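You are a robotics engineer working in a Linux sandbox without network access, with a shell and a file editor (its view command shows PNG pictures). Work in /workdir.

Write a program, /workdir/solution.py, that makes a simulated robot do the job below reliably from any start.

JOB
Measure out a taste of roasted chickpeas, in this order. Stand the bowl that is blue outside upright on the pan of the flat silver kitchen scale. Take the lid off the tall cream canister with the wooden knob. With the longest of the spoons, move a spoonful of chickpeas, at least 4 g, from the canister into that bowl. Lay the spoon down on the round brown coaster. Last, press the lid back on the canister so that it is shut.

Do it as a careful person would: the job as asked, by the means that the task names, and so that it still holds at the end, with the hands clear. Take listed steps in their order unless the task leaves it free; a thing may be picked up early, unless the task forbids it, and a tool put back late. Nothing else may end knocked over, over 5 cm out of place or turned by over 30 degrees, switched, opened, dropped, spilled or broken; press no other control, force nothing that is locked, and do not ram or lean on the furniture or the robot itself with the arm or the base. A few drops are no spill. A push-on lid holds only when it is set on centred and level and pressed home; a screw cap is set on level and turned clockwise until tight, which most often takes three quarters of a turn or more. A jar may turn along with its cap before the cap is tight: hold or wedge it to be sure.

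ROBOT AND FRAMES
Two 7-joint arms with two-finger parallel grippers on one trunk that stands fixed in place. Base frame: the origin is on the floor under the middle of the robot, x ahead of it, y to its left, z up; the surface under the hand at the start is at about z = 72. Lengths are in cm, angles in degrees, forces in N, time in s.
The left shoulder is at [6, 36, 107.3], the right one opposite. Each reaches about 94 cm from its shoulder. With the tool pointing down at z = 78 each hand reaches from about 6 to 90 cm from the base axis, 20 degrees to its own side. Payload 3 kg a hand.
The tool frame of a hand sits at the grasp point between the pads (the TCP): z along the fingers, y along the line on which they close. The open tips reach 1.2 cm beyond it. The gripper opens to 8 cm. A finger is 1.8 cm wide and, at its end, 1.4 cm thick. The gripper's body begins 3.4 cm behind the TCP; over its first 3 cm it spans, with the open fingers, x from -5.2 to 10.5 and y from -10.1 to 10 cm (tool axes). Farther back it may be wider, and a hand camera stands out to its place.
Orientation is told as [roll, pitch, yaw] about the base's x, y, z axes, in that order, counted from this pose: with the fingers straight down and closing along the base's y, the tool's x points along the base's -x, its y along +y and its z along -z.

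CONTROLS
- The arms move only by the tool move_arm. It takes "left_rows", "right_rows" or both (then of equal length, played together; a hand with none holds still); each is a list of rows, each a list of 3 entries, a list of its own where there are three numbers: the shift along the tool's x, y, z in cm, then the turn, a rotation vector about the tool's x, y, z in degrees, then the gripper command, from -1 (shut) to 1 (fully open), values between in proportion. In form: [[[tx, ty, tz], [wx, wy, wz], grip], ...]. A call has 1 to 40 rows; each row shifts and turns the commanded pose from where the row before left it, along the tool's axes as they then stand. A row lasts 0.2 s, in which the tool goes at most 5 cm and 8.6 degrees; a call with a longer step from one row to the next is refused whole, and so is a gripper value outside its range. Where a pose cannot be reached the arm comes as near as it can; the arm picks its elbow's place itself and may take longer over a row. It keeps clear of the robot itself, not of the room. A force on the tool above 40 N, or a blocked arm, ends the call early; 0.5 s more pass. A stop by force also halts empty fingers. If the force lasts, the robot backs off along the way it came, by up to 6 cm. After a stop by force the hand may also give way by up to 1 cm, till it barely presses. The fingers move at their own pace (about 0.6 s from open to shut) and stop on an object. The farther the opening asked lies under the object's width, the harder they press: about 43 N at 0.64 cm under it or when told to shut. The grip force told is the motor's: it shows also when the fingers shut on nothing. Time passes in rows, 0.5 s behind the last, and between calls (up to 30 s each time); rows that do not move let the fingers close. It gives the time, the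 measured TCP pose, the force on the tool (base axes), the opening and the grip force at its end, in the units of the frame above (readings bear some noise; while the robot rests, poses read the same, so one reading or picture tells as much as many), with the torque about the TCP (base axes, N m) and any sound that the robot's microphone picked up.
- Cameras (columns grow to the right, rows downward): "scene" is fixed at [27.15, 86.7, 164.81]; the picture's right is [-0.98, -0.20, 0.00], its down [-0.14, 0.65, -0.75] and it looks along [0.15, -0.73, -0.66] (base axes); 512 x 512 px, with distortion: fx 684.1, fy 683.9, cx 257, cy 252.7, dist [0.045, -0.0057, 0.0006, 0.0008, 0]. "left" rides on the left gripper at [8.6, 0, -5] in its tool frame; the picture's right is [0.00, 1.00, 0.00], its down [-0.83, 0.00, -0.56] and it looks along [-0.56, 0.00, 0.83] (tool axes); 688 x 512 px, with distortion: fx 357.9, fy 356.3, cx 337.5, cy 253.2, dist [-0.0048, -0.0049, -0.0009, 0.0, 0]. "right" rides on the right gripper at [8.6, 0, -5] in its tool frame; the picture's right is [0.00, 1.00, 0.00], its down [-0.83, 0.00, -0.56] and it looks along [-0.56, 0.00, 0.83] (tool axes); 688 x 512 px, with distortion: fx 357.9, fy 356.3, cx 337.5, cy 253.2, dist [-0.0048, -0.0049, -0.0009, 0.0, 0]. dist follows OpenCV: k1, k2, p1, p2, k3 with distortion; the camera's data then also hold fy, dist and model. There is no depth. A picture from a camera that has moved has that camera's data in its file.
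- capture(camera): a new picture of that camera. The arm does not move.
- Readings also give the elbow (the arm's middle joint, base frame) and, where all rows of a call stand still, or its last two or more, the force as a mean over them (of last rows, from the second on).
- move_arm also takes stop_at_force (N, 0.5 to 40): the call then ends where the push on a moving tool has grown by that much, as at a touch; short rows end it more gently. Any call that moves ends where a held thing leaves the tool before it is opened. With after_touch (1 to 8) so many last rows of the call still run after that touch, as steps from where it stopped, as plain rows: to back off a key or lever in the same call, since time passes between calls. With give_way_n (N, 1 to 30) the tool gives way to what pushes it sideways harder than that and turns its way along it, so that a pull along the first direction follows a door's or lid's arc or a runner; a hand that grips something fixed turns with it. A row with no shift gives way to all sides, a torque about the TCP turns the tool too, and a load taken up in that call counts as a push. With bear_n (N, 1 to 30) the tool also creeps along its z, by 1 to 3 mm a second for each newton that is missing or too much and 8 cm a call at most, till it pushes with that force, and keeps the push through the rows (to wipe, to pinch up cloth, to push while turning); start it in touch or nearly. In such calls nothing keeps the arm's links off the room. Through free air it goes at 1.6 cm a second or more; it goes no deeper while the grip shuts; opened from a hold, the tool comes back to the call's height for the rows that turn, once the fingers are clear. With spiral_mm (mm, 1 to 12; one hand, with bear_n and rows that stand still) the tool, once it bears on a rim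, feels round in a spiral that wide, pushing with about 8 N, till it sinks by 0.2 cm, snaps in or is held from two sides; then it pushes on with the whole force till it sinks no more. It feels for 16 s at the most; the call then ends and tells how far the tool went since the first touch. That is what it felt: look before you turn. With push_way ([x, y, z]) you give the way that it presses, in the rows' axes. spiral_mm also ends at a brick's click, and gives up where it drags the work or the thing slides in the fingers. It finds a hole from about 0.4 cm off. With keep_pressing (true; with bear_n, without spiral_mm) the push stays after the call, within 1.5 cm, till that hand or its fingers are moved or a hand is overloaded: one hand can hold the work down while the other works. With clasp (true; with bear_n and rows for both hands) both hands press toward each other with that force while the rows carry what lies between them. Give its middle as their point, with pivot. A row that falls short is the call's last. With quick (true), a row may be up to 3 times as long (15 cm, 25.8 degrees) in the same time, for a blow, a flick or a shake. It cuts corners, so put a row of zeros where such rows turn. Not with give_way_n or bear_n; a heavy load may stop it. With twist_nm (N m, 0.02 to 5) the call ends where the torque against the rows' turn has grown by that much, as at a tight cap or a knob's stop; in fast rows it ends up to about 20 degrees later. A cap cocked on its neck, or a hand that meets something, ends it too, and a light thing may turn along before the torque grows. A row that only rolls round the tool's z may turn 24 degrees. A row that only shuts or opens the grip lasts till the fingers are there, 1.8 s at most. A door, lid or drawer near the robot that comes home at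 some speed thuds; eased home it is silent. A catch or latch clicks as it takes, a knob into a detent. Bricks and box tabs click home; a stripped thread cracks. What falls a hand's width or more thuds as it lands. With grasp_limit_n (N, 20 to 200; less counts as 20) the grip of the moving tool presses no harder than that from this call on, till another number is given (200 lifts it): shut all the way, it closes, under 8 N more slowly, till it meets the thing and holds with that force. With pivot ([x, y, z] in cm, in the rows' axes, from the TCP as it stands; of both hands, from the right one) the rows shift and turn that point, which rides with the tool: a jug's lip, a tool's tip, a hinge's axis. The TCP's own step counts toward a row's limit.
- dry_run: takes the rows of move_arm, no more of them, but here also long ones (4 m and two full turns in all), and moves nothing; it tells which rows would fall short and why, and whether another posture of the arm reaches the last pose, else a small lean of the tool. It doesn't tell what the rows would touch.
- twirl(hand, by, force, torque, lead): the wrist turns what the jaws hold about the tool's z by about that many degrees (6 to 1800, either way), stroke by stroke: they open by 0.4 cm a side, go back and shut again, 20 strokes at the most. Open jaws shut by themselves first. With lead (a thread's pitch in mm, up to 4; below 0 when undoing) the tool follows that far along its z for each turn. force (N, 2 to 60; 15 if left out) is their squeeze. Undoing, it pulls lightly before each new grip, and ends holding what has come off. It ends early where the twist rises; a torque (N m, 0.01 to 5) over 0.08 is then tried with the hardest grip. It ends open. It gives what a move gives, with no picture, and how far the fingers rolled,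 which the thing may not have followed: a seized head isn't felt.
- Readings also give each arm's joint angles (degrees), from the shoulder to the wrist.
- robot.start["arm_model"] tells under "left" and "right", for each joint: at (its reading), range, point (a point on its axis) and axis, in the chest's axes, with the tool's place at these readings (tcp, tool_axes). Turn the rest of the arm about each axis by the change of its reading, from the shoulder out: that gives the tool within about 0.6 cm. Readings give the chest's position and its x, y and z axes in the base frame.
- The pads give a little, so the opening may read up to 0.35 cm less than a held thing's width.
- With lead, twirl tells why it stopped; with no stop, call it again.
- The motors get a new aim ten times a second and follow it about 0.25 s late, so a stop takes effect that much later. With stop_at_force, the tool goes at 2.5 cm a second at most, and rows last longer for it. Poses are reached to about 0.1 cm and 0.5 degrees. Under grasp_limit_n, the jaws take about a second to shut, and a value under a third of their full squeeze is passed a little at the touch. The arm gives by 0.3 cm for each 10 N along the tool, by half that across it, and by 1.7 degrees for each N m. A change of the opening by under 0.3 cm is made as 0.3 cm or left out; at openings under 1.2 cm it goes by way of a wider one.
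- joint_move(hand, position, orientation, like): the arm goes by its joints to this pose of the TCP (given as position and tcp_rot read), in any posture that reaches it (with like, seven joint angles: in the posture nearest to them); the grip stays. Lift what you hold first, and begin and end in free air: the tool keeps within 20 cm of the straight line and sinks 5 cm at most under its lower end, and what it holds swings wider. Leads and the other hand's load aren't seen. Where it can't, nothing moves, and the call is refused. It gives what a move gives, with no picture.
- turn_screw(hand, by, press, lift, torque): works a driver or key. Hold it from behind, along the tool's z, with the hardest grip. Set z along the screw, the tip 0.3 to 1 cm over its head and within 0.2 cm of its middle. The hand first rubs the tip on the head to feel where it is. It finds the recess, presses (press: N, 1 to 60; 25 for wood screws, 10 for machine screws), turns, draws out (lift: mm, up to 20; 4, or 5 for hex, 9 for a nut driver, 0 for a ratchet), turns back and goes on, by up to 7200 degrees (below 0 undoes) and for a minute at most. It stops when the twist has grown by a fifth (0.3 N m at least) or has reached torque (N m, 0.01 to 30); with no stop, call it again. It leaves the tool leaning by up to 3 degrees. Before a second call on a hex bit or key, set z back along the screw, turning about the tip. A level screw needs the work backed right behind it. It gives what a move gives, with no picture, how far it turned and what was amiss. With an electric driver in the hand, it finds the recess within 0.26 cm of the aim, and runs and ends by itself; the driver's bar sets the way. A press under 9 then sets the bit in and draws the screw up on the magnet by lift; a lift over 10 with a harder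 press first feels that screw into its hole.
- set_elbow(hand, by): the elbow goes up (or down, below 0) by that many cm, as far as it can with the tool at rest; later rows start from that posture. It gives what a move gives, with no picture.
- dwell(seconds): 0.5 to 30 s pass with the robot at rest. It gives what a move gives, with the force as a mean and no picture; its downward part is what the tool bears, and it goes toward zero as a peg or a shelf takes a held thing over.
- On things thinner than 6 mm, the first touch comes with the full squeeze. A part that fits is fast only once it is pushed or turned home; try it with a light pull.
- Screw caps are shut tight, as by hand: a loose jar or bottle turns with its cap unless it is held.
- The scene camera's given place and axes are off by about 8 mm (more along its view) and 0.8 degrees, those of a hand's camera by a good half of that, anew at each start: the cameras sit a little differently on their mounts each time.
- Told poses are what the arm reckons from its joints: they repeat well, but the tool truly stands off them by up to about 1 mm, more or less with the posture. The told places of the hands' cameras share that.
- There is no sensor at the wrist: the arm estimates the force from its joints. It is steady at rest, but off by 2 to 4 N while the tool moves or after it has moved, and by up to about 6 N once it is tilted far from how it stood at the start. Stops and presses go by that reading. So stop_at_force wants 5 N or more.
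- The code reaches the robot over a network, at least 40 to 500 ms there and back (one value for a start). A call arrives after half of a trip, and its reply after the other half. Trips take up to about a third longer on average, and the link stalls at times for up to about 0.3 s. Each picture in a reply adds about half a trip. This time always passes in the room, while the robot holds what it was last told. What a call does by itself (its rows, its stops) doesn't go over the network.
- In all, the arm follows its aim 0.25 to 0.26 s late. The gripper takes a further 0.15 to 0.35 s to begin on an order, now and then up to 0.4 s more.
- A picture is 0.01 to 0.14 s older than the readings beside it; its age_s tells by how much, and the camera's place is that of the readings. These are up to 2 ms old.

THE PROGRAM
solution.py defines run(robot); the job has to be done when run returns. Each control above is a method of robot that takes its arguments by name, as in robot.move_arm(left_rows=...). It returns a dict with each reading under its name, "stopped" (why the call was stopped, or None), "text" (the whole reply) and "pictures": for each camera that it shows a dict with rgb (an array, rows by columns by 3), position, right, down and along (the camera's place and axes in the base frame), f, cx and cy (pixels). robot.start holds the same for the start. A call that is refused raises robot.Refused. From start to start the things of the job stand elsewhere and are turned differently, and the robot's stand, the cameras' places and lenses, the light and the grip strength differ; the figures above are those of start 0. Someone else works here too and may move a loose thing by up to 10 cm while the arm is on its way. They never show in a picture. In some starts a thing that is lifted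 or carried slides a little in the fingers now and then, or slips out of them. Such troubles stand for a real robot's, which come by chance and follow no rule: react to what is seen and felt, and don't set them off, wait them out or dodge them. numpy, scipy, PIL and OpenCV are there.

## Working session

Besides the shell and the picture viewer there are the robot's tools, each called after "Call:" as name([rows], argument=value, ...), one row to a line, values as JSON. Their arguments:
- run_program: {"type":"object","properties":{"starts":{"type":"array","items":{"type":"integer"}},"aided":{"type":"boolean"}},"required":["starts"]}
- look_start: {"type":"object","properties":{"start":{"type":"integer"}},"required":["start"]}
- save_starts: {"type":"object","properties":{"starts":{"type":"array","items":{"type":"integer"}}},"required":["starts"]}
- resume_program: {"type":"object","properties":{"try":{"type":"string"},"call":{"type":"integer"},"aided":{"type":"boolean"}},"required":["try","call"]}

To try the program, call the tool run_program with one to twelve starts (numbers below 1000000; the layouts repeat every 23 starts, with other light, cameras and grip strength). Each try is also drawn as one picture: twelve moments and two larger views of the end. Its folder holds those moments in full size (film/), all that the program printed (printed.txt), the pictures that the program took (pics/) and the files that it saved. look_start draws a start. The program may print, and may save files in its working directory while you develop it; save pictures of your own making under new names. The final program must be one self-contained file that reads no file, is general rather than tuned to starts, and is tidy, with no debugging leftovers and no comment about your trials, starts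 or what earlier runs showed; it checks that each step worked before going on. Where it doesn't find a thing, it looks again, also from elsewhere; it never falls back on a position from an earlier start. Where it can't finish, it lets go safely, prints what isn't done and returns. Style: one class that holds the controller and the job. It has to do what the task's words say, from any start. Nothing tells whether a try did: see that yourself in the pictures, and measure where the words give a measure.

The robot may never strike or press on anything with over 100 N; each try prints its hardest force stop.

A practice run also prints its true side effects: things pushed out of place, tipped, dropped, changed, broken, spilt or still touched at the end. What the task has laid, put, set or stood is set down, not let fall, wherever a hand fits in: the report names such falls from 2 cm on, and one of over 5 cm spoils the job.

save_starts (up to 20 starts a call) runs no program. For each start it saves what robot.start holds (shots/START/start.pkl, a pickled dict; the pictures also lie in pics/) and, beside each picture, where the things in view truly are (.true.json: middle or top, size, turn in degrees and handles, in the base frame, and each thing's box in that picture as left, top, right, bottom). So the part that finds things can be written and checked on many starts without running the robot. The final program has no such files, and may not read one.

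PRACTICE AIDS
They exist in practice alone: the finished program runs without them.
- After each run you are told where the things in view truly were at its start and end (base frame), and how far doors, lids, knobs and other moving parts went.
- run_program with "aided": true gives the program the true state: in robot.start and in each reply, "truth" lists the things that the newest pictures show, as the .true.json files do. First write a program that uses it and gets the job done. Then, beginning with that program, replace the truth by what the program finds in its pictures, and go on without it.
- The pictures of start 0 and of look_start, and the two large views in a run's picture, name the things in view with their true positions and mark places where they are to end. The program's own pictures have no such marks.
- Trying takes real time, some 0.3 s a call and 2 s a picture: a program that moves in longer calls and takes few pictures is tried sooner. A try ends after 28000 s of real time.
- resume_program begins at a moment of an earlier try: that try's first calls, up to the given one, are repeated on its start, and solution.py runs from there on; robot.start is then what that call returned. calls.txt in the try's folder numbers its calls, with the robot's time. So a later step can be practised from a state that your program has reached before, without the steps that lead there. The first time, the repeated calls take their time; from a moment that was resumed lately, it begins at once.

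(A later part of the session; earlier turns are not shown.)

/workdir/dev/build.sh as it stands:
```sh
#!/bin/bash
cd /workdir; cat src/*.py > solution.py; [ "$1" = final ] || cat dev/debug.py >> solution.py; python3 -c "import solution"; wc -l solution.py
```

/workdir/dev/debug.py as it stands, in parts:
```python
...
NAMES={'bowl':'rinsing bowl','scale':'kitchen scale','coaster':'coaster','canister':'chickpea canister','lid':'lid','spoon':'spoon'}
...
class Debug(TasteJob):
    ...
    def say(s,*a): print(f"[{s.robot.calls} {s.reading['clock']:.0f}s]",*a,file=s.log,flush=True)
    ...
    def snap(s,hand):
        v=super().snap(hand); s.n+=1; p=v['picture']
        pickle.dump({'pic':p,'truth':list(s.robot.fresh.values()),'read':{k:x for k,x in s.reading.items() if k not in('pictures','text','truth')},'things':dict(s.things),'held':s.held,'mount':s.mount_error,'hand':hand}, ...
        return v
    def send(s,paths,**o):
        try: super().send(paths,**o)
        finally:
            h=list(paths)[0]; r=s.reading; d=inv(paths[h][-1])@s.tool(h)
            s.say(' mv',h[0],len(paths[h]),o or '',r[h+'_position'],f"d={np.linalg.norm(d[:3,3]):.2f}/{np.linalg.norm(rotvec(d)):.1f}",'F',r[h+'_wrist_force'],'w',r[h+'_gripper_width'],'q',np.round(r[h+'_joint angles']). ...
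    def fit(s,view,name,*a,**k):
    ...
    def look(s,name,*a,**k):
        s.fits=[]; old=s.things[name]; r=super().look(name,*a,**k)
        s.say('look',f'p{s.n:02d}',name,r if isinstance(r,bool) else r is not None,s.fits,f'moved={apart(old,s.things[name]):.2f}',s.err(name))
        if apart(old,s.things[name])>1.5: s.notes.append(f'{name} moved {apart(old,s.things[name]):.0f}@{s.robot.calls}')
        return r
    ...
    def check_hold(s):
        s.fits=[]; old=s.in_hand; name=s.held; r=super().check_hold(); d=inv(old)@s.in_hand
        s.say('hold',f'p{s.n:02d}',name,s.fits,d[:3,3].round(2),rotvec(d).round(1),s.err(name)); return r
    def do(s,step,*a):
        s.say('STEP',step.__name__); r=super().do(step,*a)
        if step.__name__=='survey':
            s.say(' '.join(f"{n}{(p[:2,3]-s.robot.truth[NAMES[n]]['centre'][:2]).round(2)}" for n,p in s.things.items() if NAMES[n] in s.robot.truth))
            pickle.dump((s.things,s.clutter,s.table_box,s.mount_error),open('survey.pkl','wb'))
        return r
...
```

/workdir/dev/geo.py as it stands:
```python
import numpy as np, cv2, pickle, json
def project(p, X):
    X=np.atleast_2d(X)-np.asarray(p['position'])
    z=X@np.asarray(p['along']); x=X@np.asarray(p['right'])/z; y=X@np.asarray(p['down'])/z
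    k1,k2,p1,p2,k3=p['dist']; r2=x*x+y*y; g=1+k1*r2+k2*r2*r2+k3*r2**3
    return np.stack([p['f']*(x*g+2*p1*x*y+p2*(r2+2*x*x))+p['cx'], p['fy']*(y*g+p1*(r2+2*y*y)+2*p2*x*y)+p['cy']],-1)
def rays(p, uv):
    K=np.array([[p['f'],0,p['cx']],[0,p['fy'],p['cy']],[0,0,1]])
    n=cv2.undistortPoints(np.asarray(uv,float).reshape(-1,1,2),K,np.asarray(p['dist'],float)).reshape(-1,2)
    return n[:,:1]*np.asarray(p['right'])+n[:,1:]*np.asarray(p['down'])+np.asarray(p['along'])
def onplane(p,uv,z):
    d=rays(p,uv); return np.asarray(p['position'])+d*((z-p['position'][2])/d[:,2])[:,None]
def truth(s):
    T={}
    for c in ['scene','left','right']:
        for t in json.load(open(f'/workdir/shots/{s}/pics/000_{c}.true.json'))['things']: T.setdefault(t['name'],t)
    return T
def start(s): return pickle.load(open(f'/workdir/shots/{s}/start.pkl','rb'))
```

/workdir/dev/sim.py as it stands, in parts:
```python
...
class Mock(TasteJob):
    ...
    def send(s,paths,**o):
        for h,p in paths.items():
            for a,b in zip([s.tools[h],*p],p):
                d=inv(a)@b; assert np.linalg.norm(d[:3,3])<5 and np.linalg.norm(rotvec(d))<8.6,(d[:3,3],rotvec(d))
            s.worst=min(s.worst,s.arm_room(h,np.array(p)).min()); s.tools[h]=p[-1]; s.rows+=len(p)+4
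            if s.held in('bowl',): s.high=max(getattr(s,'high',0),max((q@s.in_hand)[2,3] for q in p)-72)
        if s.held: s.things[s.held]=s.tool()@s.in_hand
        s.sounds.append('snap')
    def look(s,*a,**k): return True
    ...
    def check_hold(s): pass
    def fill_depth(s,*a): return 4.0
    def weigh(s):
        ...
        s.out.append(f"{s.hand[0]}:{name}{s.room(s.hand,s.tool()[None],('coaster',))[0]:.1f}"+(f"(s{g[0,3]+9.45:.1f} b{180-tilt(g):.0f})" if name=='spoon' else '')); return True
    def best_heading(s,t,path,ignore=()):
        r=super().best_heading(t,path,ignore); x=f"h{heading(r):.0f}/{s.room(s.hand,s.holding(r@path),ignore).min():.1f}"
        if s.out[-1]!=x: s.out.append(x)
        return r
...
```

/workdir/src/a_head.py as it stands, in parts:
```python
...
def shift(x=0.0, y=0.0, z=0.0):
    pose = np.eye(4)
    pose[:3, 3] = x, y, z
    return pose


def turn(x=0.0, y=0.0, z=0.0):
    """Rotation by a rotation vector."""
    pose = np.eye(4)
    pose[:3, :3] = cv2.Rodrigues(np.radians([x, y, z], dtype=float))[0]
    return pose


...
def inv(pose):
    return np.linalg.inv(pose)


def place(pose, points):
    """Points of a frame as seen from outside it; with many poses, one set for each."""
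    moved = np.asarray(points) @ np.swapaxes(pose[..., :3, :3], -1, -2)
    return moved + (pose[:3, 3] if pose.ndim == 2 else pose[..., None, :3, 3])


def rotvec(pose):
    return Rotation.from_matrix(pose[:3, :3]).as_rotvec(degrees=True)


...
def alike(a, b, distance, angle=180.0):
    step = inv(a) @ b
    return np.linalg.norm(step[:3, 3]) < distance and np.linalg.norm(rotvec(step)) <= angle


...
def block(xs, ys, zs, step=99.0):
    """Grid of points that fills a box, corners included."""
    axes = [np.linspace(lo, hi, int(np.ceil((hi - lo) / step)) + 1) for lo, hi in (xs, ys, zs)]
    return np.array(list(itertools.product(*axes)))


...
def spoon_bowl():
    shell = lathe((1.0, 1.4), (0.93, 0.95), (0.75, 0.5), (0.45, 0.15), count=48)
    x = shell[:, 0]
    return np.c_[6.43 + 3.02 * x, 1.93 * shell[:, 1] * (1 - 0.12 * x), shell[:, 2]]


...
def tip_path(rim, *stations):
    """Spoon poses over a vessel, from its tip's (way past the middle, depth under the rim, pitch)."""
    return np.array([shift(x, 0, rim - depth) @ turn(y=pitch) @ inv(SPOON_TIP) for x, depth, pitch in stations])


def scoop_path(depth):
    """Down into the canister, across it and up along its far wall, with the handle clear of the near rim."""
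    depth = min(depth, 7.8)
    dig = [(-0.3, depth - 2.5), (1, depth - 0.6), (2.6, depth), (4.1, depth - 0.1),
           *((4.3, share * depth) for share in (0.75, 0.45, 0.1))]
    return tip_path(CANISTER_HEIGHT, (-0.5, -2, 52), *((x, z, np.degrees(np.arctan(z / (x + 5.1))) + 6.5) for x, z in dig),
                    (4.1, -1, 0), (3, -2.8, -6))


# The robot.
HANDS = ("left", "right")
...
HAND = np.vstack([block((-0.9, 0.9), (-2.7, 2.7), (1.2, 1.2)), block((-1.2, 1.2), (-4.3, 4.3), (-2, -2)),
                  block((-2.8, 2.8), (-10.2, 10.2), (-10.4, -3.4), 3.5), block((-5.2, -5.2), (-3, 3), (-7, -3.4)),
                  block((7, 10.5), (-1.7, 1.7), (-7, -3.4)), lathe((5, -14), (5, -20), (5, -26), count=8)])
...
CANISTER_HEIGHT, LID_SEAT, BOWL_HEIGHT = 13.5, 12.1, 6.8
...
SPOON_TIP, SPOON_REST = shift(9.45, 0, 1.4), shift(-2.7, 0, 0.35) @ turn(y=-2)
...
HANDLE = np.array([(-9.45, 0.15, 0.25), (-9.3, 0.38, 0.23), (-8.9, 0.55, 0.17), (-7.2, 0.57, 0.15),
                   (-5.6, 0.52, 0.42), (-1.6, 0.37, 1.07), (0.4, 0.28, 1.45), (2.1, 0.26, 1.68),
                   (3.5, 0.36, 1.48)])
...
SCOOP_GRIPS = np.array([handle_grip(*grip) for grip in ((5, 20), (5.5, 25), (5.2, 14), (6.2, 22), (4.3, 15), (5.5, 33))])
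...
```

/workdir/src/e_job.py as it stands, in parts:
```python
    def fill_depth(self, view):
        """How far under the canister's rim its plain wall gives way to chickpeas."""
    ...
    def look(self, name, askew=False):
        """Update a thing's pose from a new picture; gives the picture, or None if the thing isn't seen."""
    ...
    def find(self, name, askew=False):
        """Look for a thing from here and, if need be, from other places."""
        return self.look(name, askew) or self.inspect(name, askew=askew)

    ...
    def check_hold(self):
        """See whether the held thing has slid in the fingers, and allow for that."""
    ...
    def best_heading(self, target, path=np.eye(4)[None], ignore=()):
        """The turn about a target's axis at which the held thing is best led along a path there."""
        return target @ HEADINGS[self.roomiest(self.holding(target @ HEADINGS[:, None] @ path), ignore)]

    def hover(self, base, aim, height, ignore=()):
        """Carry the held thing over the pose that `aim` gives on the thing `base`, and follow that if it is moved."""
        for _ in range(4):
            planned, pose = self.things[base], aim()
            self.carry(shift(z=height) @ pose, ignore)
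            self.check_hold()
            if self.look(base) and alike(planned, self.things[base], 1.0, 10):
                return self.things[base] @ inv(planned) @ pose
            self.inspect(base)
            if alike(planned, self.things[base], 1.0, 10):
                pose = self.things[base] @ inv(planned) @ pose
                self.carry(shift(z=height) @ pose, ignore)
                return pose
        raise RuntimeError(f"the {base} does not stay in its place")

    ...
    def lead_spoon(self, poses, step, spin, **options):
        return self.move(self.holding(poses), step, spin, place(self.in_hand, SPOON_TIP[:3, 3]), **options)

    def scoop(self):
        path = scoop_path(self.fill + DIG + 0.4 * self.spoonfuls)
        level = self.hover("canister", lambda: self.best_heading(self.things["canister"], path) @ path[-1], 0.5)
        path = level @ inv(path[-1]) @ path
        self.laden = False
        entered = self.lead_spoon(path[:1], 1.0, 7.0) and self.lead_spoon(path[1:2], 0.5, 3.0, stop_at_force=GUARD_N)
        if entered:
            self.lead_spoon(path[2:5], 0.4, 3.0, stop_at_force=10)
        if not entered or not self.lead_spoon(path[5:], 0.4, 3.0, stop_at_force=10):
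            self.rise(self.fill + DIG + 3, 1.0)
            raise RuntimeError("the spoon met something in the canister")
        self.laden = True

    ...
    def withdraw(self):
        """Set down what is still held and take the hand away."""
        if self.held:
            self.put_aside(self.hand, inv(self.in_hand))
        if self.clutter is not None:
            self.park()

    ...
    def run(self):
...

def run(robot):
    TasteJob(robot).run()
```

```bash
cd /workdir; python3 - <<'E'
import sys; sys.path.insert(0,'dev')
open('dev/sub.py','w').write('''def sub(p,*pairs):
    p='/workdir/'+p; s=open(p).read()
    for a,b in pairs:
        assert a in s,a
        s=s.replace(a,b)
    open(p,'w').write(s)
def between(p,a,b):
    s=open('/workdir/'+p).read(); i=s.index(a); return s[i:s.index(b,i)]
''')
from sub import *
sub('src/e_job.py',(between('src/e_job.py','            if self.look(base) and alike','            if alike(planned, self.things[base], 1.0, 10):'),'            self.find(base)\n'))
sub('src/a_head.py',(between('src/a_head.py','def scoop_path','# The robot.'),'''def scoop_path(depth):
    """Down into the canister, across it and up along its far wall, with the handle clear of the near rim."""
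    depth = min(depth, 7.8)
    dig = [(1, depth - 0.7), (2.6, depth), (4.1, depth - 0.1), *((4.3, share * depth) for share in (0.75, 0.45, 0.1))]
    dig = [(x, down, np.degrees(np.arctan(down / (x + 5.1))) + 7) for x, down in dig]
    return tip_path(CANISTER_HEIGHT, (0.5, -2, 53), (0.2, depth - 2.6, 55), *dig, (4.1, -1, 0), (3, -2.8, -6))


'''))
E
cd dev; cat > t12.py <<'E'
from vt import *
from scipy.spatial.transform import Slerp
hx=np.linspace(-9.45,3.5,60); H=np.array([(x,s*np.interp(x,HANDLE[:,0],HANDLE[:,1]),np.interp(x,HANDLE[:,0],HANDLE[:,2])-0.1) for x in hx for s in(-1,1)])
S=np.vstack([spoon_bowl(),H])
F=np.vstack([block((-.9,.9),(-1.9,1.9),(0,1.2),0.3),block((-1.2,1.2),(-3,3),(-2,-2),0.5),HAND])
def gap(p):
    r=np.hypot(p[...,0],p[...,1]); return np.hypot(np.maximum(np.abs(r-5.2)-0.1,0),np.maximum(p[...,2]-13.5,0)).min(-1)
for D in (6,6.5,7.2,7.8):
    P=scoop_path(D); out=[]; outf=[]
    for a,b in zip(P[:-1],P[1:]):
        ta,tb=a@SPOON_TIP,b@SPOON_TIP
        Q=np.array([shift(*(ta[:3,3]*(1-u)+tb[:3,3]*u))@turn(y=rotvec(ta)[1]*(1-u)+rotvec(tb)[1]*u)@inv(SPOON_TIP) for u in np.linspace(0,1,12)])
        out.append(gap(place(Q,S)).min()); outf.append([gap(place(Q@g,F)).min() for g in SCOOP_GRIPS])
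    print(D,np.round(out,2),np.round(np.min(outf,0),2),[round(rotvec(p)[1]) for p in P])
E
python3 t12.py
python3 - <<'E'
from sub import *
sub('dev/sim.py',("        s.sounds.append('snap')","        s.last_sound='snap'"),("def best_heading(s,t,path,ignore=())","def best_heading(s,t,path=np.eye(4)[None],ignore=())"),("return 4.0","return float(os.environ.get('FILL',5))"))
E
time python3 sim.py 2>&1 | grep -v Done | cut -c1-220
```

```text
6 [1.59 1.06 0.99 0.92 0.8  0.8  0.8  0.8  0.87] [1.82 1.42 1.45 0.91 2.36 1.51] [53, 55, 48, 45, 40, 33, 23, 11, 0, -6]
6.5 [1.53 1.06 0.97 0.9  0.8  0.8  0.8  0.8  0.87] [1.6  1.25 0.88 0.75 1.8  1.36] [53, 55, 51, 47, 42, 34, 24, 11, 0, -6]
7.2 [1.53 1.05 0.94 0.89 0.8  0.8  0.8  0.8  0.87] [1.25 1.01 0.06 0.48 1.01 1.1 ] [53, 55, 54, 50, 45, 37, 26, 11, 0, -6]
7.8 [1.51 1.02 0.91 0.87 0.8  0.8  0.8  0.8  0.87] [0.54 0.75 0.   0.26 0.32 0.84] [53, 55, 56, 52, 47, 39, 27, 12, 0, -6]
0 r:bowl7.9 h-30/5.2 r:lid1.3 put(42,15)c7.0 l:spoon1.6(s5.0 b20) h60/0.9 h30/2.5 h-15/2.7 r:lid5.0 h0/8.5 | 184s cpu3 arm0.9 hi3.6
1 l:bowl5.2 h-105/5.1 l:lid1.3 put(53,18)c6.4 r:spoon2.8(s5.0 b20) h-75/0.9 h-45/3.3 h15/1.5 r:lid6.3 h-30/7.2 | 171s cpu2 arm1.5 hi3.6
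2 l:bowl5.0 h-75/7.1 l:lid1.3 put(62,15)c7.7 l:spoon4.5(s5.0 b20) h-120/0.9 h30/2.7 h30/3.3 l:lid4.5 h-15/5.6 | 178s cpu2 arm0.7 hi3.6
3 l:bowl5.2 h-90/5.7 l:lid1.3 put(66,20)c8.7 l:spoon1.6(s5.0 b20) h-120/0.8 h45/3.3 h15/2.1 l:lid4.8 h15/7.2 | 177s cpu2 arm0.8 hi3.6
4 r:bowl6.9 h-15/5.7 r:lid1.3 put(51,7)c7.5 r:spoon0.6(s5.5 b33) h-60/0.9 h-60/2.7 h15/0.6 r:lid5.1 h0/4.3 | 167s cpu1 arm0.6 hi3.6
5 l:bowl4.7 h-90/5.7 l:lid1.3 put(37,24)c7.8 r:spoon1.5(s5.0 b20) h-60/0.9 h-45/3.3 h-15/3.6 r:lid5.5 h-30/6.9 | 176s cpu1 arm0.1 hi3.6
6 l:bowl5.6 h75/4.4 l:lid1.3 put(64,14)c6.5 l:spoon1.4(s5.0 b20) h60/0.9 h30/1.7 h15/3.9 l:lid5.1 h-15/6.7 | 163s cpu1 arm1.6 hi3.6
7 l:bowl5.1 h-75/5.1 l:lid1.3 put(63,16)c8.8 l:spoon4.8(s5.0 b20) h-135/0.9 h30/3.3 h0/3.7 l:lid4.4 h30/7.7 | 176s cpu2 arm1.2 hi3.6
8 l:bowl4.1 h30/6.6 l:lid1.3 put(69,-3)c7.9 l:spoon1.4(s5.0 b20) h135/0.9 h45/3.3 h75/3.1 l:lid5.2 h15/5.6 | 171s cpu2 arm2.0 hi3.6
9 l:bowl5.9 h-90/5.6 l:lid1.3 put(53,8)c4.5 r:spoon2.7(s5.0 b20) h-105/0.9 h-75/3.3 h15/3.5 r:lid5.4 h-30/7.5 | 171s cpu2 arm0.9 hi3.6
10 l:bowl4.6 h-105/5.6 l:lid1.3 put(57,14)c5.8 l:spoon4.1(s5.0 b20) h-150/0.9 h45/3.3 h30/4.6 l:lid3.8 h-15/7.5 | 173s cpu2 arm1.6 hi3.6
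11 l:bowl4.6 h30/6.9 l:lid1.3 put(67,-8)c6.9 l:spoon2.3(s5.0 b20) h90/0.9 h60/3.3 h-75/1.0 l:lid3.9 h-15/6.6 | 180s cpu1 arm1.3 hi3.6
12 l:bowl4.7 h-60/5.6 l:lid1.3 put(61,15)c7.7 l:spoon2.5(s5.0 b20) h60/0.9 h30/3.3 h-75/1.8 l:lid3.8 h-45/7.1 | 171s cpu1 arm1.1 hi3.6
13 l:bowl5.8 h60/6.0 l:lid1.3 put(52,12)c11.9 r:spoon2.8(s5.0 b20) h-60/0.9 h-60/3.3 h0/2.2 r:lid5.5 h-15/5.5 | 173s cpu1 arm0.1 hi3.6
14 l:bowl5.2 h-75/5.5 l:lid1.3 put(53,9)c11.2 l:spoon2.0(s10.0 b0) put(31,7)c9.7 l:spoon5.4(s5.0 b20) h45/0.9 h15/3.3 h45/4.4 r:lid5.7 h-30/6.2 | 195s cpu2 arm0.0 hi3.6
15 l:bowl5.2 h-75/5.1 l:lid1.3 put(58,-1)c2.5 r:spoon2.6(s5.0 b20) h-75/0.9 h-45/3.3 h-30/3.3 l:lid3.0 h30/3.0 | 179s cpu2 arm1.5 hi3.6
16 l:bowl4.8 h-105/5.6 l:lid1.3 put(63,14)c6.5 l:spoon1.8(s5.0 b20) h75/0.9 h30/3.3 h-15/3.2 l:lid4.8 h15/7.7 | 162s cpu2 arm3.2 hi3.6
17 l:bowl6.5 h60/6.5 r:lid1.3 put(43,13)c10.0 r:spoon3.1(s5.0 b20) h120/0.9 h-75/3.3 h-15/5.2 r:lid4.8 h0/6.0 | 185s cpu2 arm-2.7 hi3.6
18 r:bowl6.9 h-30/4.8 r:lid1.3 put(53,11)c4.7 r:spoon2.2(s5.0 b20) h150/0.9 h-75/3.3 h90/3.4 r:lid4.4 h15/7.3 | 174s cpu2 arm-0.1 hi3.6
19 l:bowl3.5 h-15/6.9 l:lid1.3 put(57,15)c5.4 l:spoon0.6(s5.0 b20) h75/0.9 h30/3.3 h30/3.9 l:lid3.7 h0/7.2 | 169s cpu1 arm3.5 hi3.6
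20 l:bowl3.9 h-45/3.6 l:lid1.3 put(68,9)c8.7 r:spoon2.8(s5.0 b20) h-105/0.9 h-60/3.2 h90/1.7 l:lid6.1 h15/6.9 | 185s cpu1 arm2.8 hi3.6
21 l:bowl4.6 h30/5.9 l:lid1.3 put(54,-3)c3.4 r:spoon3.8(s5.0 b20) h-75/0.9 h-75/3.3 h-30/4.9 r:lid3.8 h-15/8.6 | 170s cpu1 arm1.4 hi3.6
22 l:bowl5.0 h-105/5.6 l:lid1.3 put(60,15)c7.5 l:spoon2.2(s5.0 b20) h60/0.9 h30/3.3 h-75/1.8 l:lid4.3 h-30/6.9 | 169s cpu1 arm1.4 hi3.6
real	0m38.211s
user	0m31.039s
sys	0m0.999s
```

```bash
cd /workdir/dev; python3 - <<'E'
from sub import *
sub('src/e_job.py',('''        level = self.hover("canister", lambda: self.best_heading(self.things["canister"], path) @ path[-1], 0.5)
''','''        level = self.hover(
            "canister", lambda: self.best_heading(self.things["canister"], path, ("canister",)) @ path[-1], 0.5)
'''),('self.lead_spoon(path[:1], 1.0, 7.0)','self.lead_spoon(path[:1], 1.0, 6.0)'))
sub('dev/debug.py',("r if isinstance(r,bool) else r is not None","r is not None"),
 (between('dev/debug.py','    def do(s,step','def run(robot)'),'''    def fill_depth(s,view):
        r=super().fill_depth(view); s.say('fill',f'p{s.n:02d}',round(r,1)); s.notes.append(f'fill {r:.1f}'); return r
    def read_display(s,view):
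        r=super().read_display(view); s.say('display',f'p{s.n:02d}',r); return r
    def recover(s):
        s.say('RECOVER',traceback.format_stack()[-2][:0]); return super().recover()
    def attempt(s,step):
        s.say('STEP',step.__name__)
        def wrapped():
            try: step()
            except Exception as e: s.say('ERROR',e,[f'{f.name}:{f.lineno}' for f in traceback.extract_tb(e.__traceback__)][1:]); raise
        r=super().attempt(wrapped)
        if step.__name__=='survey':
            s.say(' '.join(f"{n}{(p[:2,3]-s.robot.truth[NAMES[n]]['centre'][:2]).round(2)}" for n,p in s.things.items() if NAMES[n] in s.robot.truth))
            pickle.dump((s.things,s.clutter,s.table_box,s.mount_error),open('survey.pkl','wb'))
        return r
'''),
 ("s.fits=[]; old=s.in_hand; name=s.held; r=super().check_hold(); d=inv(old)@s.in_hand","s.fits=[]; old=s.in_hand; name=s.held; r=super().check_hold(); d=s.in_hand@inv(old)"),
 ("'held':s.held,","'held':s.held,'in_hand':s.in_hand,'bias':s.hold_bias,"),
 ("r['stopped'] or '',r.get('heard') or '')","r.get('heard') or '',(r['stopped'] or '').replace('stopped in ','')[:70])"))
E
./build.sh
```

```text
1157 solution.py
```

Call:
run_program(starts=[46,47,48,49,50,51,52,53], aided=true)

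```text
start 46: the program ran to its end; ended at 402 s after 208 calls; force stops 0; side effects: none; picture: runs/010_start46/film.png
truly, at the start (base frame, cm): rinsing bowl middle [40.9, 17.2, 75.4], turned 161.0 degrees; kitchen scale pan top [50.8, -26.0, 73.8], turned -90.0 degrees; chickpea canister middle [67.4, -2.2, 78.7], turned 103.0 degrees; spoon middle [41.5, -3.7, 72.9], turned 42.0 degrees; coaster middle [67.8, 11.9, 72.3], turned 109.0 degrees; mug middle [71.4, 33.2, 84.4], turned -114.0 degrees; mug middle [78.3, 32.5, 84.4], turned -128.0 degrees; paper napkin middle [72.5, 44.9, 81.2], its own corners [[65.7, 51.6, 83.7], [65.4, 38.1, 83.4], [80.4, 38.1, 80.8], [80.4, 51.7, 80.8]], 100% lying open; paper napkin middle [72.5, 45.0, 81.0], its own corners [[65.7, 51.7, 83.5], [65.4, 38.1, 83.2], [80.4, 38.2, 80.7], [80.4, 51.8, 80.7]], 98% lying open; paper napkin middle [72.5, 44.9, 80.9], its own corners [[65.6, 51.6, 83.3], [65.4, 38.1, 83.1], [80.4, 38.1, 80.6], [80.4, 51.7, 80.6]], 100% lying open; paper napkin middle [72.5, 45.0, 80.8], its own corners [[65.6, 51.7, 83.2], [65.4, 38.1, 82.9], [80.4, 38.2, 80.5], [80.4, 51.8, 80.5]], 97% lying open; lid middle [67.4, -2.2, 86.3], turned 103.0 degrees; kitchen scale middle [49.0, -26.0, 72.9], turned -90.0 degrees; tea cup middle [87.2, 33.1, 83.6], turned -97.0 degrees; saucer middle [67.5, -35.5, 72.9], turned -90.0 degrees; serving tray middle [85.0, 40.0, 82.0], turned -90.0 degrees
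truly, at the end (base frame, cm): rinsing bowl middle [50.9, -26.0, 77.2], turned 140.0 degrees; kitchen scale pan top [50.8, -26.0, 73.8], turned -90.0 degrees; chickpea canister middle [67.3, -2.2, 78.7], turned 103.0 degrees; spoon middle [65.0, 12.7, 73.2], turned -15.0 degrees; coaster middle [67.9, 11.9, 72.3], turned 108.0 degrees
truly, parts that move: kitchen scale tare button slides from 0 (shut) to 2 (open) mm: -0 at the start, -0 to -0 on the way, -0 at the end
Trouble: the spoon's handle is blocked.
Trouble: the spoon's handle is blocked.
Trouble: the scale can't be read, so one spoonful may be too little.
Trouble: the lid slipped out of the fingers.
Done, but the weight of the chickpeas could not be read.
['fill 4.6', 'spoon moved 10@64', 'spoon moved 6@66']

start 47: the program ran to its end; ended at 270 s after 132 calls; force stops 0; side effects: none; picture: runs/010_start47/film.png
truly, at the start (base frame, cm): rinsing bowl middle [38.5, 17.4, 75.4], turned 91.0 degrees; kitchen scale pan top [50.8, -21.0, 73.8], turned -90.0 degrees; chickpea canister middle [66.4, -3.8, 78.7], turned -56.0 degrees; spoon middle [44.7, 4.8, 72.9], turned -4.0 degrees; coaster middle [77.6, 17.9, 72.3], turned 10.0 degrees; lid middle [66.4, -3.8, 86.3], turned -56.0 degrees; kitchen scale middle [49.0, -21.0, 72.9], turned -90.0 degrees; mug middle [71.4, 38.2, 84.4], turned -114.0 degrees; kitchen scale tare button middle [40.4, -26.5, 73.9], slid to -0.0 (shut 0.0, open 0.2); mug middle [78.3, 37.5, 84.4], turned -128.0 degrees; saucer middle [67.5, -30.5, 72.9], turned -90.0 degrees; paper napkin middle [72.5, 49.9, 81.2], its own corners [[65.7, 56.6, 83.7], [65.4, 43.1, 83.4], [80.4, 43.1, 80.8], [80.4, 56.7, 80.8]], 100% lying open; paper napkin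 middle [72.5, 50.0, 81.0], its own corners [[65.7, 56.7, 83.5], [65.4, 43.1, 83.2], [80.4, 43.2, 80.7], [80.4, 56.8, 80.7]], 98% lying open; paper napkin middle [72.5, 49.9, 80.9], its own corners [[65.6, 56.6, 83.3], [65.4, 43.1, 83.1], [80.4, 43.1, 80.6], [80.4, 56.7, 80.6]], 100% lying open; teaspoon middle [78.0, -31.0, 72.7], turned 93.0 degrees; tea cup middle [87.2, 38.1, 83.6], turned -97.0 degrees
truly, at the end (base frame, cm): rinsing bowl middle [50.8, -20.8, 77.2], turned -45.0 degrees; kitchen scale pan top [50.8, -21.0, 73.8], turned -90.0 degrees; chickpea canister middle [66.4, -3.8, 78.7], turned -56.0 degrees; spoon middle [74.5, 18.0, 73.2], turned 1.0 degrees; coaster middle [77.8, 17.9, 72.3], turned 10.0 degrees
truly, parts that move: kitchen scale tare button slides from 0 (shut) to 2 (open) mm: -0 at the start, -0 to -0 on the way, -0 at the end
Trouble: the scale can't be read, so one spoonful may be too little.
Done, but the weight of the chickpeas could not be read.
['bowl moved 6@15', 'fill 5.1']

start 48: the program ran to its end; ended at 237 s after 125 calls; force stops 0; side effects: something was spilt; picture: runs/010_start48/film.png
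truly, at the start (base frame, cm): rinsing bowl middle [52.8, 22.7, 75.4], turned -160.0 degrees; kitchen scale pan top [55.8, -21.0, 73.8], turned -90.0 degrees; chickpea canister middle [69.8, -2.8, 78.7], turned -47.0 degrees; spoon middle [45.6, -0.7, 72.9], turned -122.0 degrees; coaster middle [87.7, 14.8, 72.3], turned 23.0 degrees; lid middle [69.8, -2.8, 86.3], turned -47.0 degrees; kitchen scale middle [54.0, -21.0, 72.9], turned -90.0 degrees; kitchen scale tare button middle [45.4, -26.5, 73.9], slid to -0.0 (shut 0.0, open 0.2); saucer middle [72.5, -30.5, 72.9], turned -90.0 degrees; mug middle [76.4, 38.2, 84.4], turned -114.0 degrees; teaspoon middle [83.0, -31.0, 72.7], turned 93.0 degrees; mug middle [83.3, 37.5, 84.4], turned -128.0 degrees; teaspoon middle [87.0, -31.0, 72.7], turned 86.0 degrees; saucer middle [72.5, -47.0, 72.9], turned -90.0 degrees; paper napkin middle [77.5, 49.9, 81.2], its own corners [[70.7, 56.6, 83.7], [70.4, 43.1, 83.4], [85.4, 43.1, 80.8], [85.4, 56.7, 80.8]], 100% lying open; paper napkin middle [77.5, 50.0, 81.0], its own corners [[70.7, 56.7, 83.5], [70.4, 43.1, 83.2], [85.4, 43.2, 80.7], [85.4, 56.8, 80.7]], 98% lying open
truly, at the end (base frame, cm): rinsing bowl middle [56.3, -21.1, 77.2], turned 125.0 degrees; kitchen scale pan top [55.8, -21.0, 73.8], turned -90.0 degrees; chickpea canister middle [70.0, -2.8, 78.7], turned -47.0 degrees; spoon middle [85.1, 13.3, 73.2], turned 29.0 degrees; coaster middle [87.7, 14.8, 72.3], turned 23.0 degrees
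truly, parts that move: kitchen scale tare button slides from 0 (shut) to 2 (open) mm: -0 at the start, -0 to -0 on the way, -0 at the end
Trouble: the scale can't be read, so one spoonful may be too little.
Done, but the weight of the chickpeas could not be read.
['fill 4.8']

start 49: the program ran to its end; ended at 309 s after 131 calls; force stops 0; side effects: none; picture: runs/010_start49/film.png
truly, at the start (base frame, cm): rinsing bowl middle [41.6, 25.0, 75.4], turned -88.0 degrees; kitchen scale pan top [50.8, -16.0, 73.8], turned -90.0 degrees; chickpea canister middle [69.9, 0.7, 78.7], turned -59.0 degrees; spoon middle [48.3, 6.2, 72.9], turned -64.0 degrees; coaster middle [90.6, 12.2, 72.3], turned -1.0 degrees; lid middle [69.9, 0.7, 86.3], turned -59.0 degrees; kitchen scale middle [49.0, -16.0, 72.9], turned -90.0 degrees; mug middle [71.4, 43.2, 84.4], turned -114.0 degrees; saucer middle [67.5, -25.5, 72.9], turned -90.0 degrees; kitchen scale tare button middle [40.4, -21.5, 73.9], slid to -0.0 (shut 0.0, open 0.2); mug middle [78.3, 42.5, 84.4], turned -128.0 degrees; teaspoon middle [78.0, -26.0, 72.7], turned 93.0 degrees; teaspoon middle [82.0, -26.0, 72.7], turned 86.0 degrees; saucer middle [67.5, -42.0, 72.9], turned -90.0 degrees; paper napkin middle [72.5, 54.9, 81.2], its own corners [[65.7, 61.6, 83.7], [65.4, 48.0, 83.4], [80.4, 48.1, 80.8], [80.4, 61.7, 80.8]], 100% lying open; paper napkin middle [72.5, 54.9, 81.0], its own corners [[65.7, 61.7, 83.5], [65.4, 48.1, 83.2], [80.4, 48.2, 80.7], [80.4, 61.8, 80.7]], 98% lying open
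truly, at the end (base frame, cm): rinsing bowl middle [50.9, -15.7, 77.2], turned 168.0 degrees; kitchen scale pan top [50.8, -16.0, 73.8], turned -90.0 degrees; chickpea canister middle [70.2, 0.8, 78.7], turned -59.0 degrees; spoon middle [87.8, 11.5, 73.2], turned 15.0 degrees; coaster middle [90.6, 12.2, 72.3], turned -1.0 degrees
truly, parts that move: kitchen scale tare button slides from 0 (shut) to 2 (open) mm: -0 at the start, -0 to -0 on the way, -0 at the end
Trouble: the scale can't be read, so one spoonful may be too little.
Done, but the weight of the chickpeas could not be read.
['fill 4.8']

start 50: the program ran to its end; ended at 106 s after 84 calls; force stops 0; side effects: scale was pushed out of place; rinsing bowl is still touched; picture: runs/010_start50/film.png
truly, at the start (base frame, cm): rinsing bowl middle [51.8, 9.2, 75.4], turned -4.0 degrees; kitchen scale pan top [55.8, -26.0, 73.8], turned -90.0 degrees; chickpea canister middle [78.2, -12.6, 78.7], turned 170.0 degrees; spoon middle [50.6, -9.4, 72.9], turned 22.0 degrees; coaster middle [86.9, 9.1, 72.3], turned 16.0 degrees; lid middle [78.2, -12.6, 86.3], turned 170.0 degrees; kitchen scale middle [54.0, -26.0, 72.9], turned -90.0 degrees; mug middle [76.4, 33.2, 84.4], turned -114.0 degrees; kitchen scale tare button middle [45.4, -31.5, 73.9], slid to -0.0 (shut 0.0, open 0.2); saucer middle [72.5, -35.5, 72.9], turned -90.0 degrees; mug middle [83.3, 32.5, 84.4], turned -128.0 degrees; teaspoon middle [83.0, -36.0, 72.7], turned 93.0 degrees; teaspoon middle [87.0, -36.0, 72.7], turned 86.0 degrees; paper napkin middle [77.5, 44.9, 81.2], its own corners [[70.7, 51.6, 83.7], [70.4, 38.1, 83.4], [85.4, 38.1, 80.8], [85.4, 51.7, 80.8]], 100% lying open; saucer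 middle [72.5, -52.0, 72.9], turned -90.0 degrees; paper napkin middle [77.5, 45.0, 81.0], its own corners [[70.7, 51.7, 83.5], [70.4, 38.1, 83.2], [85.4, 38.2, 80.7], [85.4, 51.8, 80.7]], 98% lying open
truly, at the end (base frame, cm): rinsing bowl middle [58.7, -20.3, 75.4], turned 145.0 degrees; kitchen scale pan top [56.1, -41.6, 73.8], turned -92.0 degrees; chickpea canister middle [78.2, -12.6, 78.7], turned 170.0 degrees; spoon middle [52.6, -32.2, 72.9], turned 8.0 degrees; coaster middle [86.9, 9.1, 72.3], turned 16.0 degrees; kitchen scale middle [54.3, -41.6, 72.9], turned -92.0 degrees; saucer middle [72.5, -35.5, 72.9], turned -90.0 degrees; kitchen scale tare button middle [45.4, -46.7, 73.9], slid to -0.0 (shut 0.0, open 0.2); lid middle [78.2, -12.6, 86.3], turned 170.0 degrees; teaspoon middle [83.0, -36.0, 72.7], turned 93.0 degrees; saucer middle [72.5, -52.0, 72.9], turned -90.0 degrees; teaspoon middle [87.0, -36.0, 72.7], turned 86.0 degrees; milk jug middle [93.0, -45.0, 77.0], turned 60.0 degrees; sugar bowl lid middle [100.0, -32.5, 79.6], turned -90.0 degrees; sugar bowl middle [100.0, -32.5, 75.2], turned -90.0 degrees
truly, parts that move: kitchen scale tare button slides from 0 (shut) to 2 (open) mm: -0 at the start, -0 to -0 on the way, -0 at the end
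Trouble: the bowl slipped out of the fingers.
Trouble: something is in the way of the bowl.
Trouble: something is in the way of the bowl.
Trouble: something is in the way of the bowl.
Trouble: something is in the way of the bowl.
Trouble: something is in the way of the bowl.
Trouble: something is in the way of the bowl.
Trouble: something is in the way of the bowl.
Trouble: something is in the way of the bowl.
Trouble: something is in the way of the bowl.
Not done: stand the bowl on the scale, take the lid off, spoon the chickpeas into the bowl, lay the spoon on the coaster, press the lid on.
['bowl moved 8@27', 'scale moved 16@42']

start 51: the program ran to its end; ended at 302 s after 171 calls; force stops 0; side effects: none; picture: runs/010_start51/film.png
truly, at the start (base frame, cm): rinsing bowl middle [39.4, 27.0, 75.4], turned -80.0 degrees; kitchen scale pan top [45.8, -16.0, 73.8], turned -90.0 degrees; chickpea canister middle [67.8, 3.5, 78.7], turned -111.0 degrees; spoon middle [36.8, 6.0, 72.9], turned 38.0 degrees; coaster middle [58.8, 17.7, 72.3], turned -10.0 degrees; lid middle [67.8, 3.5, 86.3], turned -111.0 degrees; saucer middle [62.5, -25.5, 72.9], turned -90.0 degrees; teaspoon middle [73.0, -26.0, 72.7], turned 93.0 degrees; teaspoon middle [77.0, -26.0, 72.7], turned 86.0 degrees; mug middle [66.4, 43.2, 84.4], turned -114.0 degrees; sugar bowl lid middle [90.0, -22.5, 79.6], turned -90.0 degrees; kitchen scale middle [44.0, -16.0, 72.9], turned -90.0 degrees; sugar bowl middle [90.0, -22.5, 75.2], turned -90.0 degrees; milk jug middle [83.0, -35.0, 77.0], turned 60.0 degrees; mug middle [73.3, 42.5, 84.4], turned -128.0 degrees; kitchen scale tare button middle [35.4, -21.5, 73.9], slid to -0.0 (shut 0.0, open 0.2)
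truly, at the end (base frame, cm): rinsing bowl middle [46.2, -15.7, 77.2], turned -169.0 degrees; kitchen scale pan top [45.8, -16.0, 73.8], turned -90.0 degrees; chickpea canister middle [68.3, 3.4, 78.7], turned -111.0 degrees; spoon middle [55.9, 18.6, 73.2], turned -15.0 degrees; coaster middle [58.8, 17.7, 72.3], turned -10.0 degrees
truly, parts that move: kitchen scale tare button slides from 0 (shut) to 2 (open) mm: -0 at the start, -0 to -0 on the way, -0 at the end
Trouble: the bowl slipped out of the fingers.
Trouble: the spoon slipped out of the fingers.
Trouble: the spoon slipped out of the fingers.
Trouble: the scale can't be read, so one spoonful may be too little.
Done, but the weight of the chickpeas could not be read.
['bowl moved 4@24', 'fill 5.0']

start 52: the program ran to its end; ended at 264 s after 124 calls; force stops 0; side effects: none; picture: runs/010_start52/film.png
truly, at the start (base frame, cm): rinsing bowl middle [53.6, 16.9, 75.4], turned -80.0 degrees; kitchen scale pan top [55.8, -21.0, 73.8], turned -90.0 degrees; chickpea canister middle [68.6, -2.5, 78.7], turned 26.0 degrees; spoon middle [48.1, -0.9, 72.9], turned 35.0 degrees; coaster middle [88.6, 14.6, 72.3], turned 166.0 degrees; lid middle [68.6, -2.5, 86.3], turned 26.0 degrees; kitchen scale middle [54.0, -21.0, 72.9], turned -90.0 degrees; kitchen scale tare button middle [45.4, -26.5, 73.9], slid to -0.0 (shut 0.0, open 0.2); saucer middle [72.5, -30.5, 72.9], turned -90.0 degrees; mug middle [76.4, 38.2, 84.4], turned -114.0 degrees; teaspoon middle [83.0, -31.0, 72.7], turned 93.0 degrees; teaspoon middle [87.0, -31.0, 72.7], turned 86.0 degrees; mug middle [83.3, 37.5, 84.4], turned -128.0 degrees; saucer middle [72.5, -47.0, 72.9], turned -90.0 degrees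; paper napkin middle [77.5, 49.9, 81.2], its own corners [[70.7, 56.6, 83.7], [70.4, 43.0, 83.4], [85.4, 43.1, 80.8], [85.4, 56.7, 80.8]], 100% lying open; paper napkin middle [77.5, 49.9, 81.0], its own corners [[70.7, 56.7, 83.5], [70.4, 43.1, 83.2], [85.4, 43.2, 80.7], [85.4, 56.8, 80.7]], 98% lying open
truly, at the end (base frame, cm): rinsing bowl middle [55.8, -22.6, 77.2], turned -3.0 degrees; kitchen scale pan top [55.8, -21.0, 73.8], turned -90.0 degrees; chickpea canister middle [68.9, -2.5, 78.7], turned 26.0 degrees; spoon middle [85.6, 13.8, 73.2], turned 15.0 degrees; coaster middle [88.7, 14.6, 72.3], turned 166.0 degrees
truly, parts that move: kitchen scale tare button slides from 0 (shut) to 2 (open) mm: -0 at the start, -0 to -0 on the way, -0 at the end
Trouble: the scale can't be read, so one spoonful may be too little.
Done, but the weight of the chickpeas could not be read.
['fill 4.8']

start 53: the program ran to its end; ended at 263 s after 124 calls; force stops 0; side effects: none; picture: runs/010_start53/film.png
truly, at the start (base frame, cm): rinsing bowl middle [42.6, 21.1, 75.4], turned -142.0 degrees; kitchen scale pan top [50.8, -21.0, 73.8], turned -90.0 degrees; chickpea canister middle [65.9, -3.6, 78.7], turned 129.0 degrees; spoon middle [42.9, 4.4, 72.9], turned -165.0 degrees; coaster middle [90.0, 14.2, 72.3], turned 20.0 degrees; mug middle [71.4, 38.2, 84.4], turned -114.0 degrees; mug middle [78.3, 37.5, 84.4], turned -128.0 degrees; lid middle [65.9, -3.6, 86.3], turned 129.0 degrees; paper napkin middle [72.5, 49.9, 81.2], its own corners [[65.7, 56.6, 83.7], [65.4, 43.0, 83.4], [80.4, 43.1, 80.8], [80.4, 56.7, 80.8]], 100% lying open; paper napkin middle [72.5, 49.9, 81.0], its own corners [[65.7, 56.7, 83.5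], [65.4, 43.1, 83.2], [80.4, 43.2, 80.7], [80.4, 56.8, 80.7]], 98% lying open; paper napkin middle [72.5, 49.9, 80.9], its own corners [[65.6, 56.6, 83.3], [65.4, 43.1, 83.1], [80.4, 43.1, 80.6], [80.4, 56.7, 80.6]], 100% lying open; kitchen scale middle [49.0, -21.0, 72.9], turned -90.0 degrees; saucer middle [67.5, -30.5, 72.9], turned -90.0 degrees; kitchen scale tare button middle [40.4, -26.5, 73.9], slid to -0.0 (shut 0.0, open 0.2); tea cup middle [87.2, 38.1, 83.6], turned -97.0 degrees; serving tray middle [85.0, 45.0, 82.0], turned -90.0 degrees
truly, at the end (base frame, cm): rinsing bowl middle [50.8, -20.9, 77.2], turned 143.0 degrees; kitchen scale pan top [50.8, -21.0, 73.8], turned -90.0 degrees; chickpea canister middle [66.2, -3.7, 78.7], turned 129.0 degrees; spoon middle [87.2, 13.4, 73.2], turned 15.0 degrees; coaster middle [90.0, 14.2, 72.3], turned 20.0 degrees
truly, parts that move: kitchen scale tare button slides from 0 (shut) to 2 (open) mm: -0 at the start, -0 to -0 on the way, -0 at the end
Trouble: the scale can't be read, so one spoonful may be too little.
Done, but the weight of the chickpeas could not be read.
['fill 4.6']
```

```bash
cd /workdir; cat > dev/lg.sh <<'E'
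#!/bin/bash
# lg.sh run_start from to [width]
awk -v a=$2 -v b=$3 '{n=substr($1,2)+0; if(n>=a&&n<=b)print}' /workdir/runs/${1/_/_start}/log.txt | tr -d ",'" | sed -E 's/q \[[-0-9 ]*\] tw=[-0-9]*//; s/\{stop_at_force: ([0-9.]*)\}/S\1/; s/the force on the tool changed.*/FORCE/; s/  +/ /g' | cut -c1-${4:-150}
E
chmod +x dev/lg.sh; dev/lg.sh 010_50 14 50 170
```

```text
[14 29s] mv r 15 S7.0 [51.8 16.03 80.77] d=0.05/0.2 F [-0.8 -1.6 2.2] w 3.54 
[15 29s] look p08 bowl True [0.83/171] moved=0.13 err=[0.07 -0.34 0.0] tilt=0/0
[16 32s] mv r 9 S7.0 [51.89 15.91 77.72] d=0.08/0.2 F [0.1 -2.4 1.7] w 3.54 
[17 34s] mv r 3 [51.88 15.91 77.72] d=0.01/0.2 F [-1.1 -2.1 1.2] w 0.99 
[18 34s] grasp p09 bowl True [0.89/80 0.91/88] err=[-0.13 0.06 0.0] tilt=0/0 in_hand [0.29 5.99 7.11] bias [ 0.32 0.08 -0.05] [-0.3 -1.7 0.4]
[19 35s] mv r 4 [51.87 15.91 81.21] d=0.09/0.2 F [-2.7 -1.1 2.0] w 0.29 
[20 35s] hold p10 bowl [0.00/8 0.00/13] [-0. -0. -0.] [0. 0. 0.] err=[0.07 -0.42 3.1] tilt=0/8
[21 39s] mv r 18 [57.57 -20.3 81.28] d=0.12/0.5 F [-0.4 0.8 1.0] w 0.29 
[22 39s] hold p11 bowl [0.00/6 0.00/19] [-0. -0. -0.] [0. 0. 0.] err=[0.19 -0.47 2.87] tilt=0/8
[23 39s] look p12 scale False [0.00/1 0.26/20 0.00/0 0.30/25] moved=0.00 err=[-0.19 15.44 0.0] tilt=0/0
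[24 42s] mv r 11 [58.02 -20.84 87.87] d=6.49/24.1 F [0.4 -0.7 0.2] w 0.0 row 6 (right hand): the held thing left the tool; the commanded pose i
[24 42s] ERROR the bowl slipped out of the fingers [stand_bowl:933 hover:891 find:776 inspect:768 lookouts:763 travel:306 go:270 move:267 play:244 send:1119 send:237]
[24 42s] RECOVER 
[25 43s] mv r 3 [58.02 -20.84 87.89] d=0.02/0.0 F [0.1 -0.7 0.5] w 2.6 
[26 45s] mv r 6 [57.98 -20.84 95.87] d=0.04/0.0 F [-0.9 -0.2 0.5] w 2.6 
[27 45s] look p13 bowl True [0.00/14 0.92/295 0.92/295] moved=7.89 err=[-0.13 -0.04 0.0] tilt=0/0
[28 47s] mv r 5 [59.24 -12.62 90.76] d=0.06/0.1 F [-0.8 -2.7 0.8] w 3.51 
[29 47s] look p14 bowl True [0.82/263] moved=0.22 err=[-0.08 -0.26 0.0] tilt=0/0
[30 48s] mv r 2 [59.26 -12.86 87.93] d=0.13/0.0 F [-0.3 -1.3 1.7] w 3.51 
[31 52s] mv r 15 S7.0 [59.27 -12.81 80.77] d=0.05/0.1 F [-1.7 -1.0 1.9] w 3.51 
[32 52s] look p15 bowl True [0.88/182] moved=0.08 err=[-0.07 -0.34 0.0] tilt=0/0
[33 54s] mv r 9 S7.0 [59.29 -12.93 77.81] d=0.04/0.0 F [-0.6 -1.1 1.2] w 3.51 
[34 56s] mv r 3 [59.3 -12.93 77.81] d=0.01/0.2 F [0.1 -0.8 1.1] w 1.09 
[35 56s] grasp p16 bowl True [0.61/66 0.88/86] err=[0.13 0.06 0.0] tilt=0/0 in_hand [-0.07 6.12 7.23] bias [-0.15 -0.2 -0.24] [-0.8 0.3 -0. ]
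[36 57s] mv r 4 [59.22 -12.94 81.24] d=0.09/0.5 F [-0.9 -0.4 -1.6] w 1.09 
[37 57s] hold p17 bowl [0.00/17 0.67/87] [-0.05 0.12 0.13] [ 5.8 0.4 -0. ] err=[-0.06 -0.32 -0.09] tilt=6/6
[38 59s] mv r 6 [58.02 -20.21 81.47] d=0.03/0.2 F [-0.5 -1.0 -1.8] w 1.09 
[39 59s] hold p18 bowl [0.66/85 0.81/104] [ 0.03 -0.02 -0.06] [-0.2 -0.4 -0. ] err=[-0.04 -0.33 0.04] tilt=0/0
[40 59s] look p19 scale False [0.00/1 0.00/16 0.30/15 0.00/19] moved=0.00 err=[-0.19 15.54 0.0] tilt=0/0
[41 63s] mv r 11 [58.21 -21.04 94.3] d=0.11/0.4 F [-0.6 -0.9 -2.1] w 1.09 
[42 63s] look p20 scale True [0.00/7 1.00/63 0.13/14 0.16/23] moved=15.74 err=[-0.04 -0.21 0.0] tilt=0/0
[43 69s] mv r 27 [53.6 -49.13 81.39] d=0.08/0.2 F [-1.6 -2.0 -2.7] w 0.31 
[44 69s] hold p21 bowl [0.20/26 0.29/35] [-0. -0. -0.] [ 0. -0. 0.] err=[-0.19 0.49 1.57] tilt=0/3
[45 69s] look p22 scale True [0.99/71] moved=0.32 err=[0.05 0.11 0.0] tilt=0/0
[46 71s] mv r 2 [53.83 -48.75 81.51] d=0.09/0.3 F [-2.1 -1.0 -2.4] w 0.31 
[47 72s] mv r 12 S6 [53.79 -48.8 80.99] d=2.85/0.7 F [-1.3 -3.6 -0.9] w 0.31 row 4 (right hand): FORCE
[47 72s] ERROR something is in the way of the bowl [stand_bowl:933 set_down:909]
[47 72s] RECOVER 
[48 73s] mv r 3 [53.71 -48.74 82.96] d=0.10/0.7 F [-0.6 -1.3 -2.8] w 0.31 
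[49 74s] mv r 2 [53.88 -48.78 81.41] d=0.08/0.4 F [-0.7 -2.7 -1.8] w 0.34 
[50 74s] hold p23 bowl [0.17/23 0.27/32] [-0. -0. -0.] [ 0. -0. 0.] err=[-0.13 0.54 1.59] tilt=0/3
```

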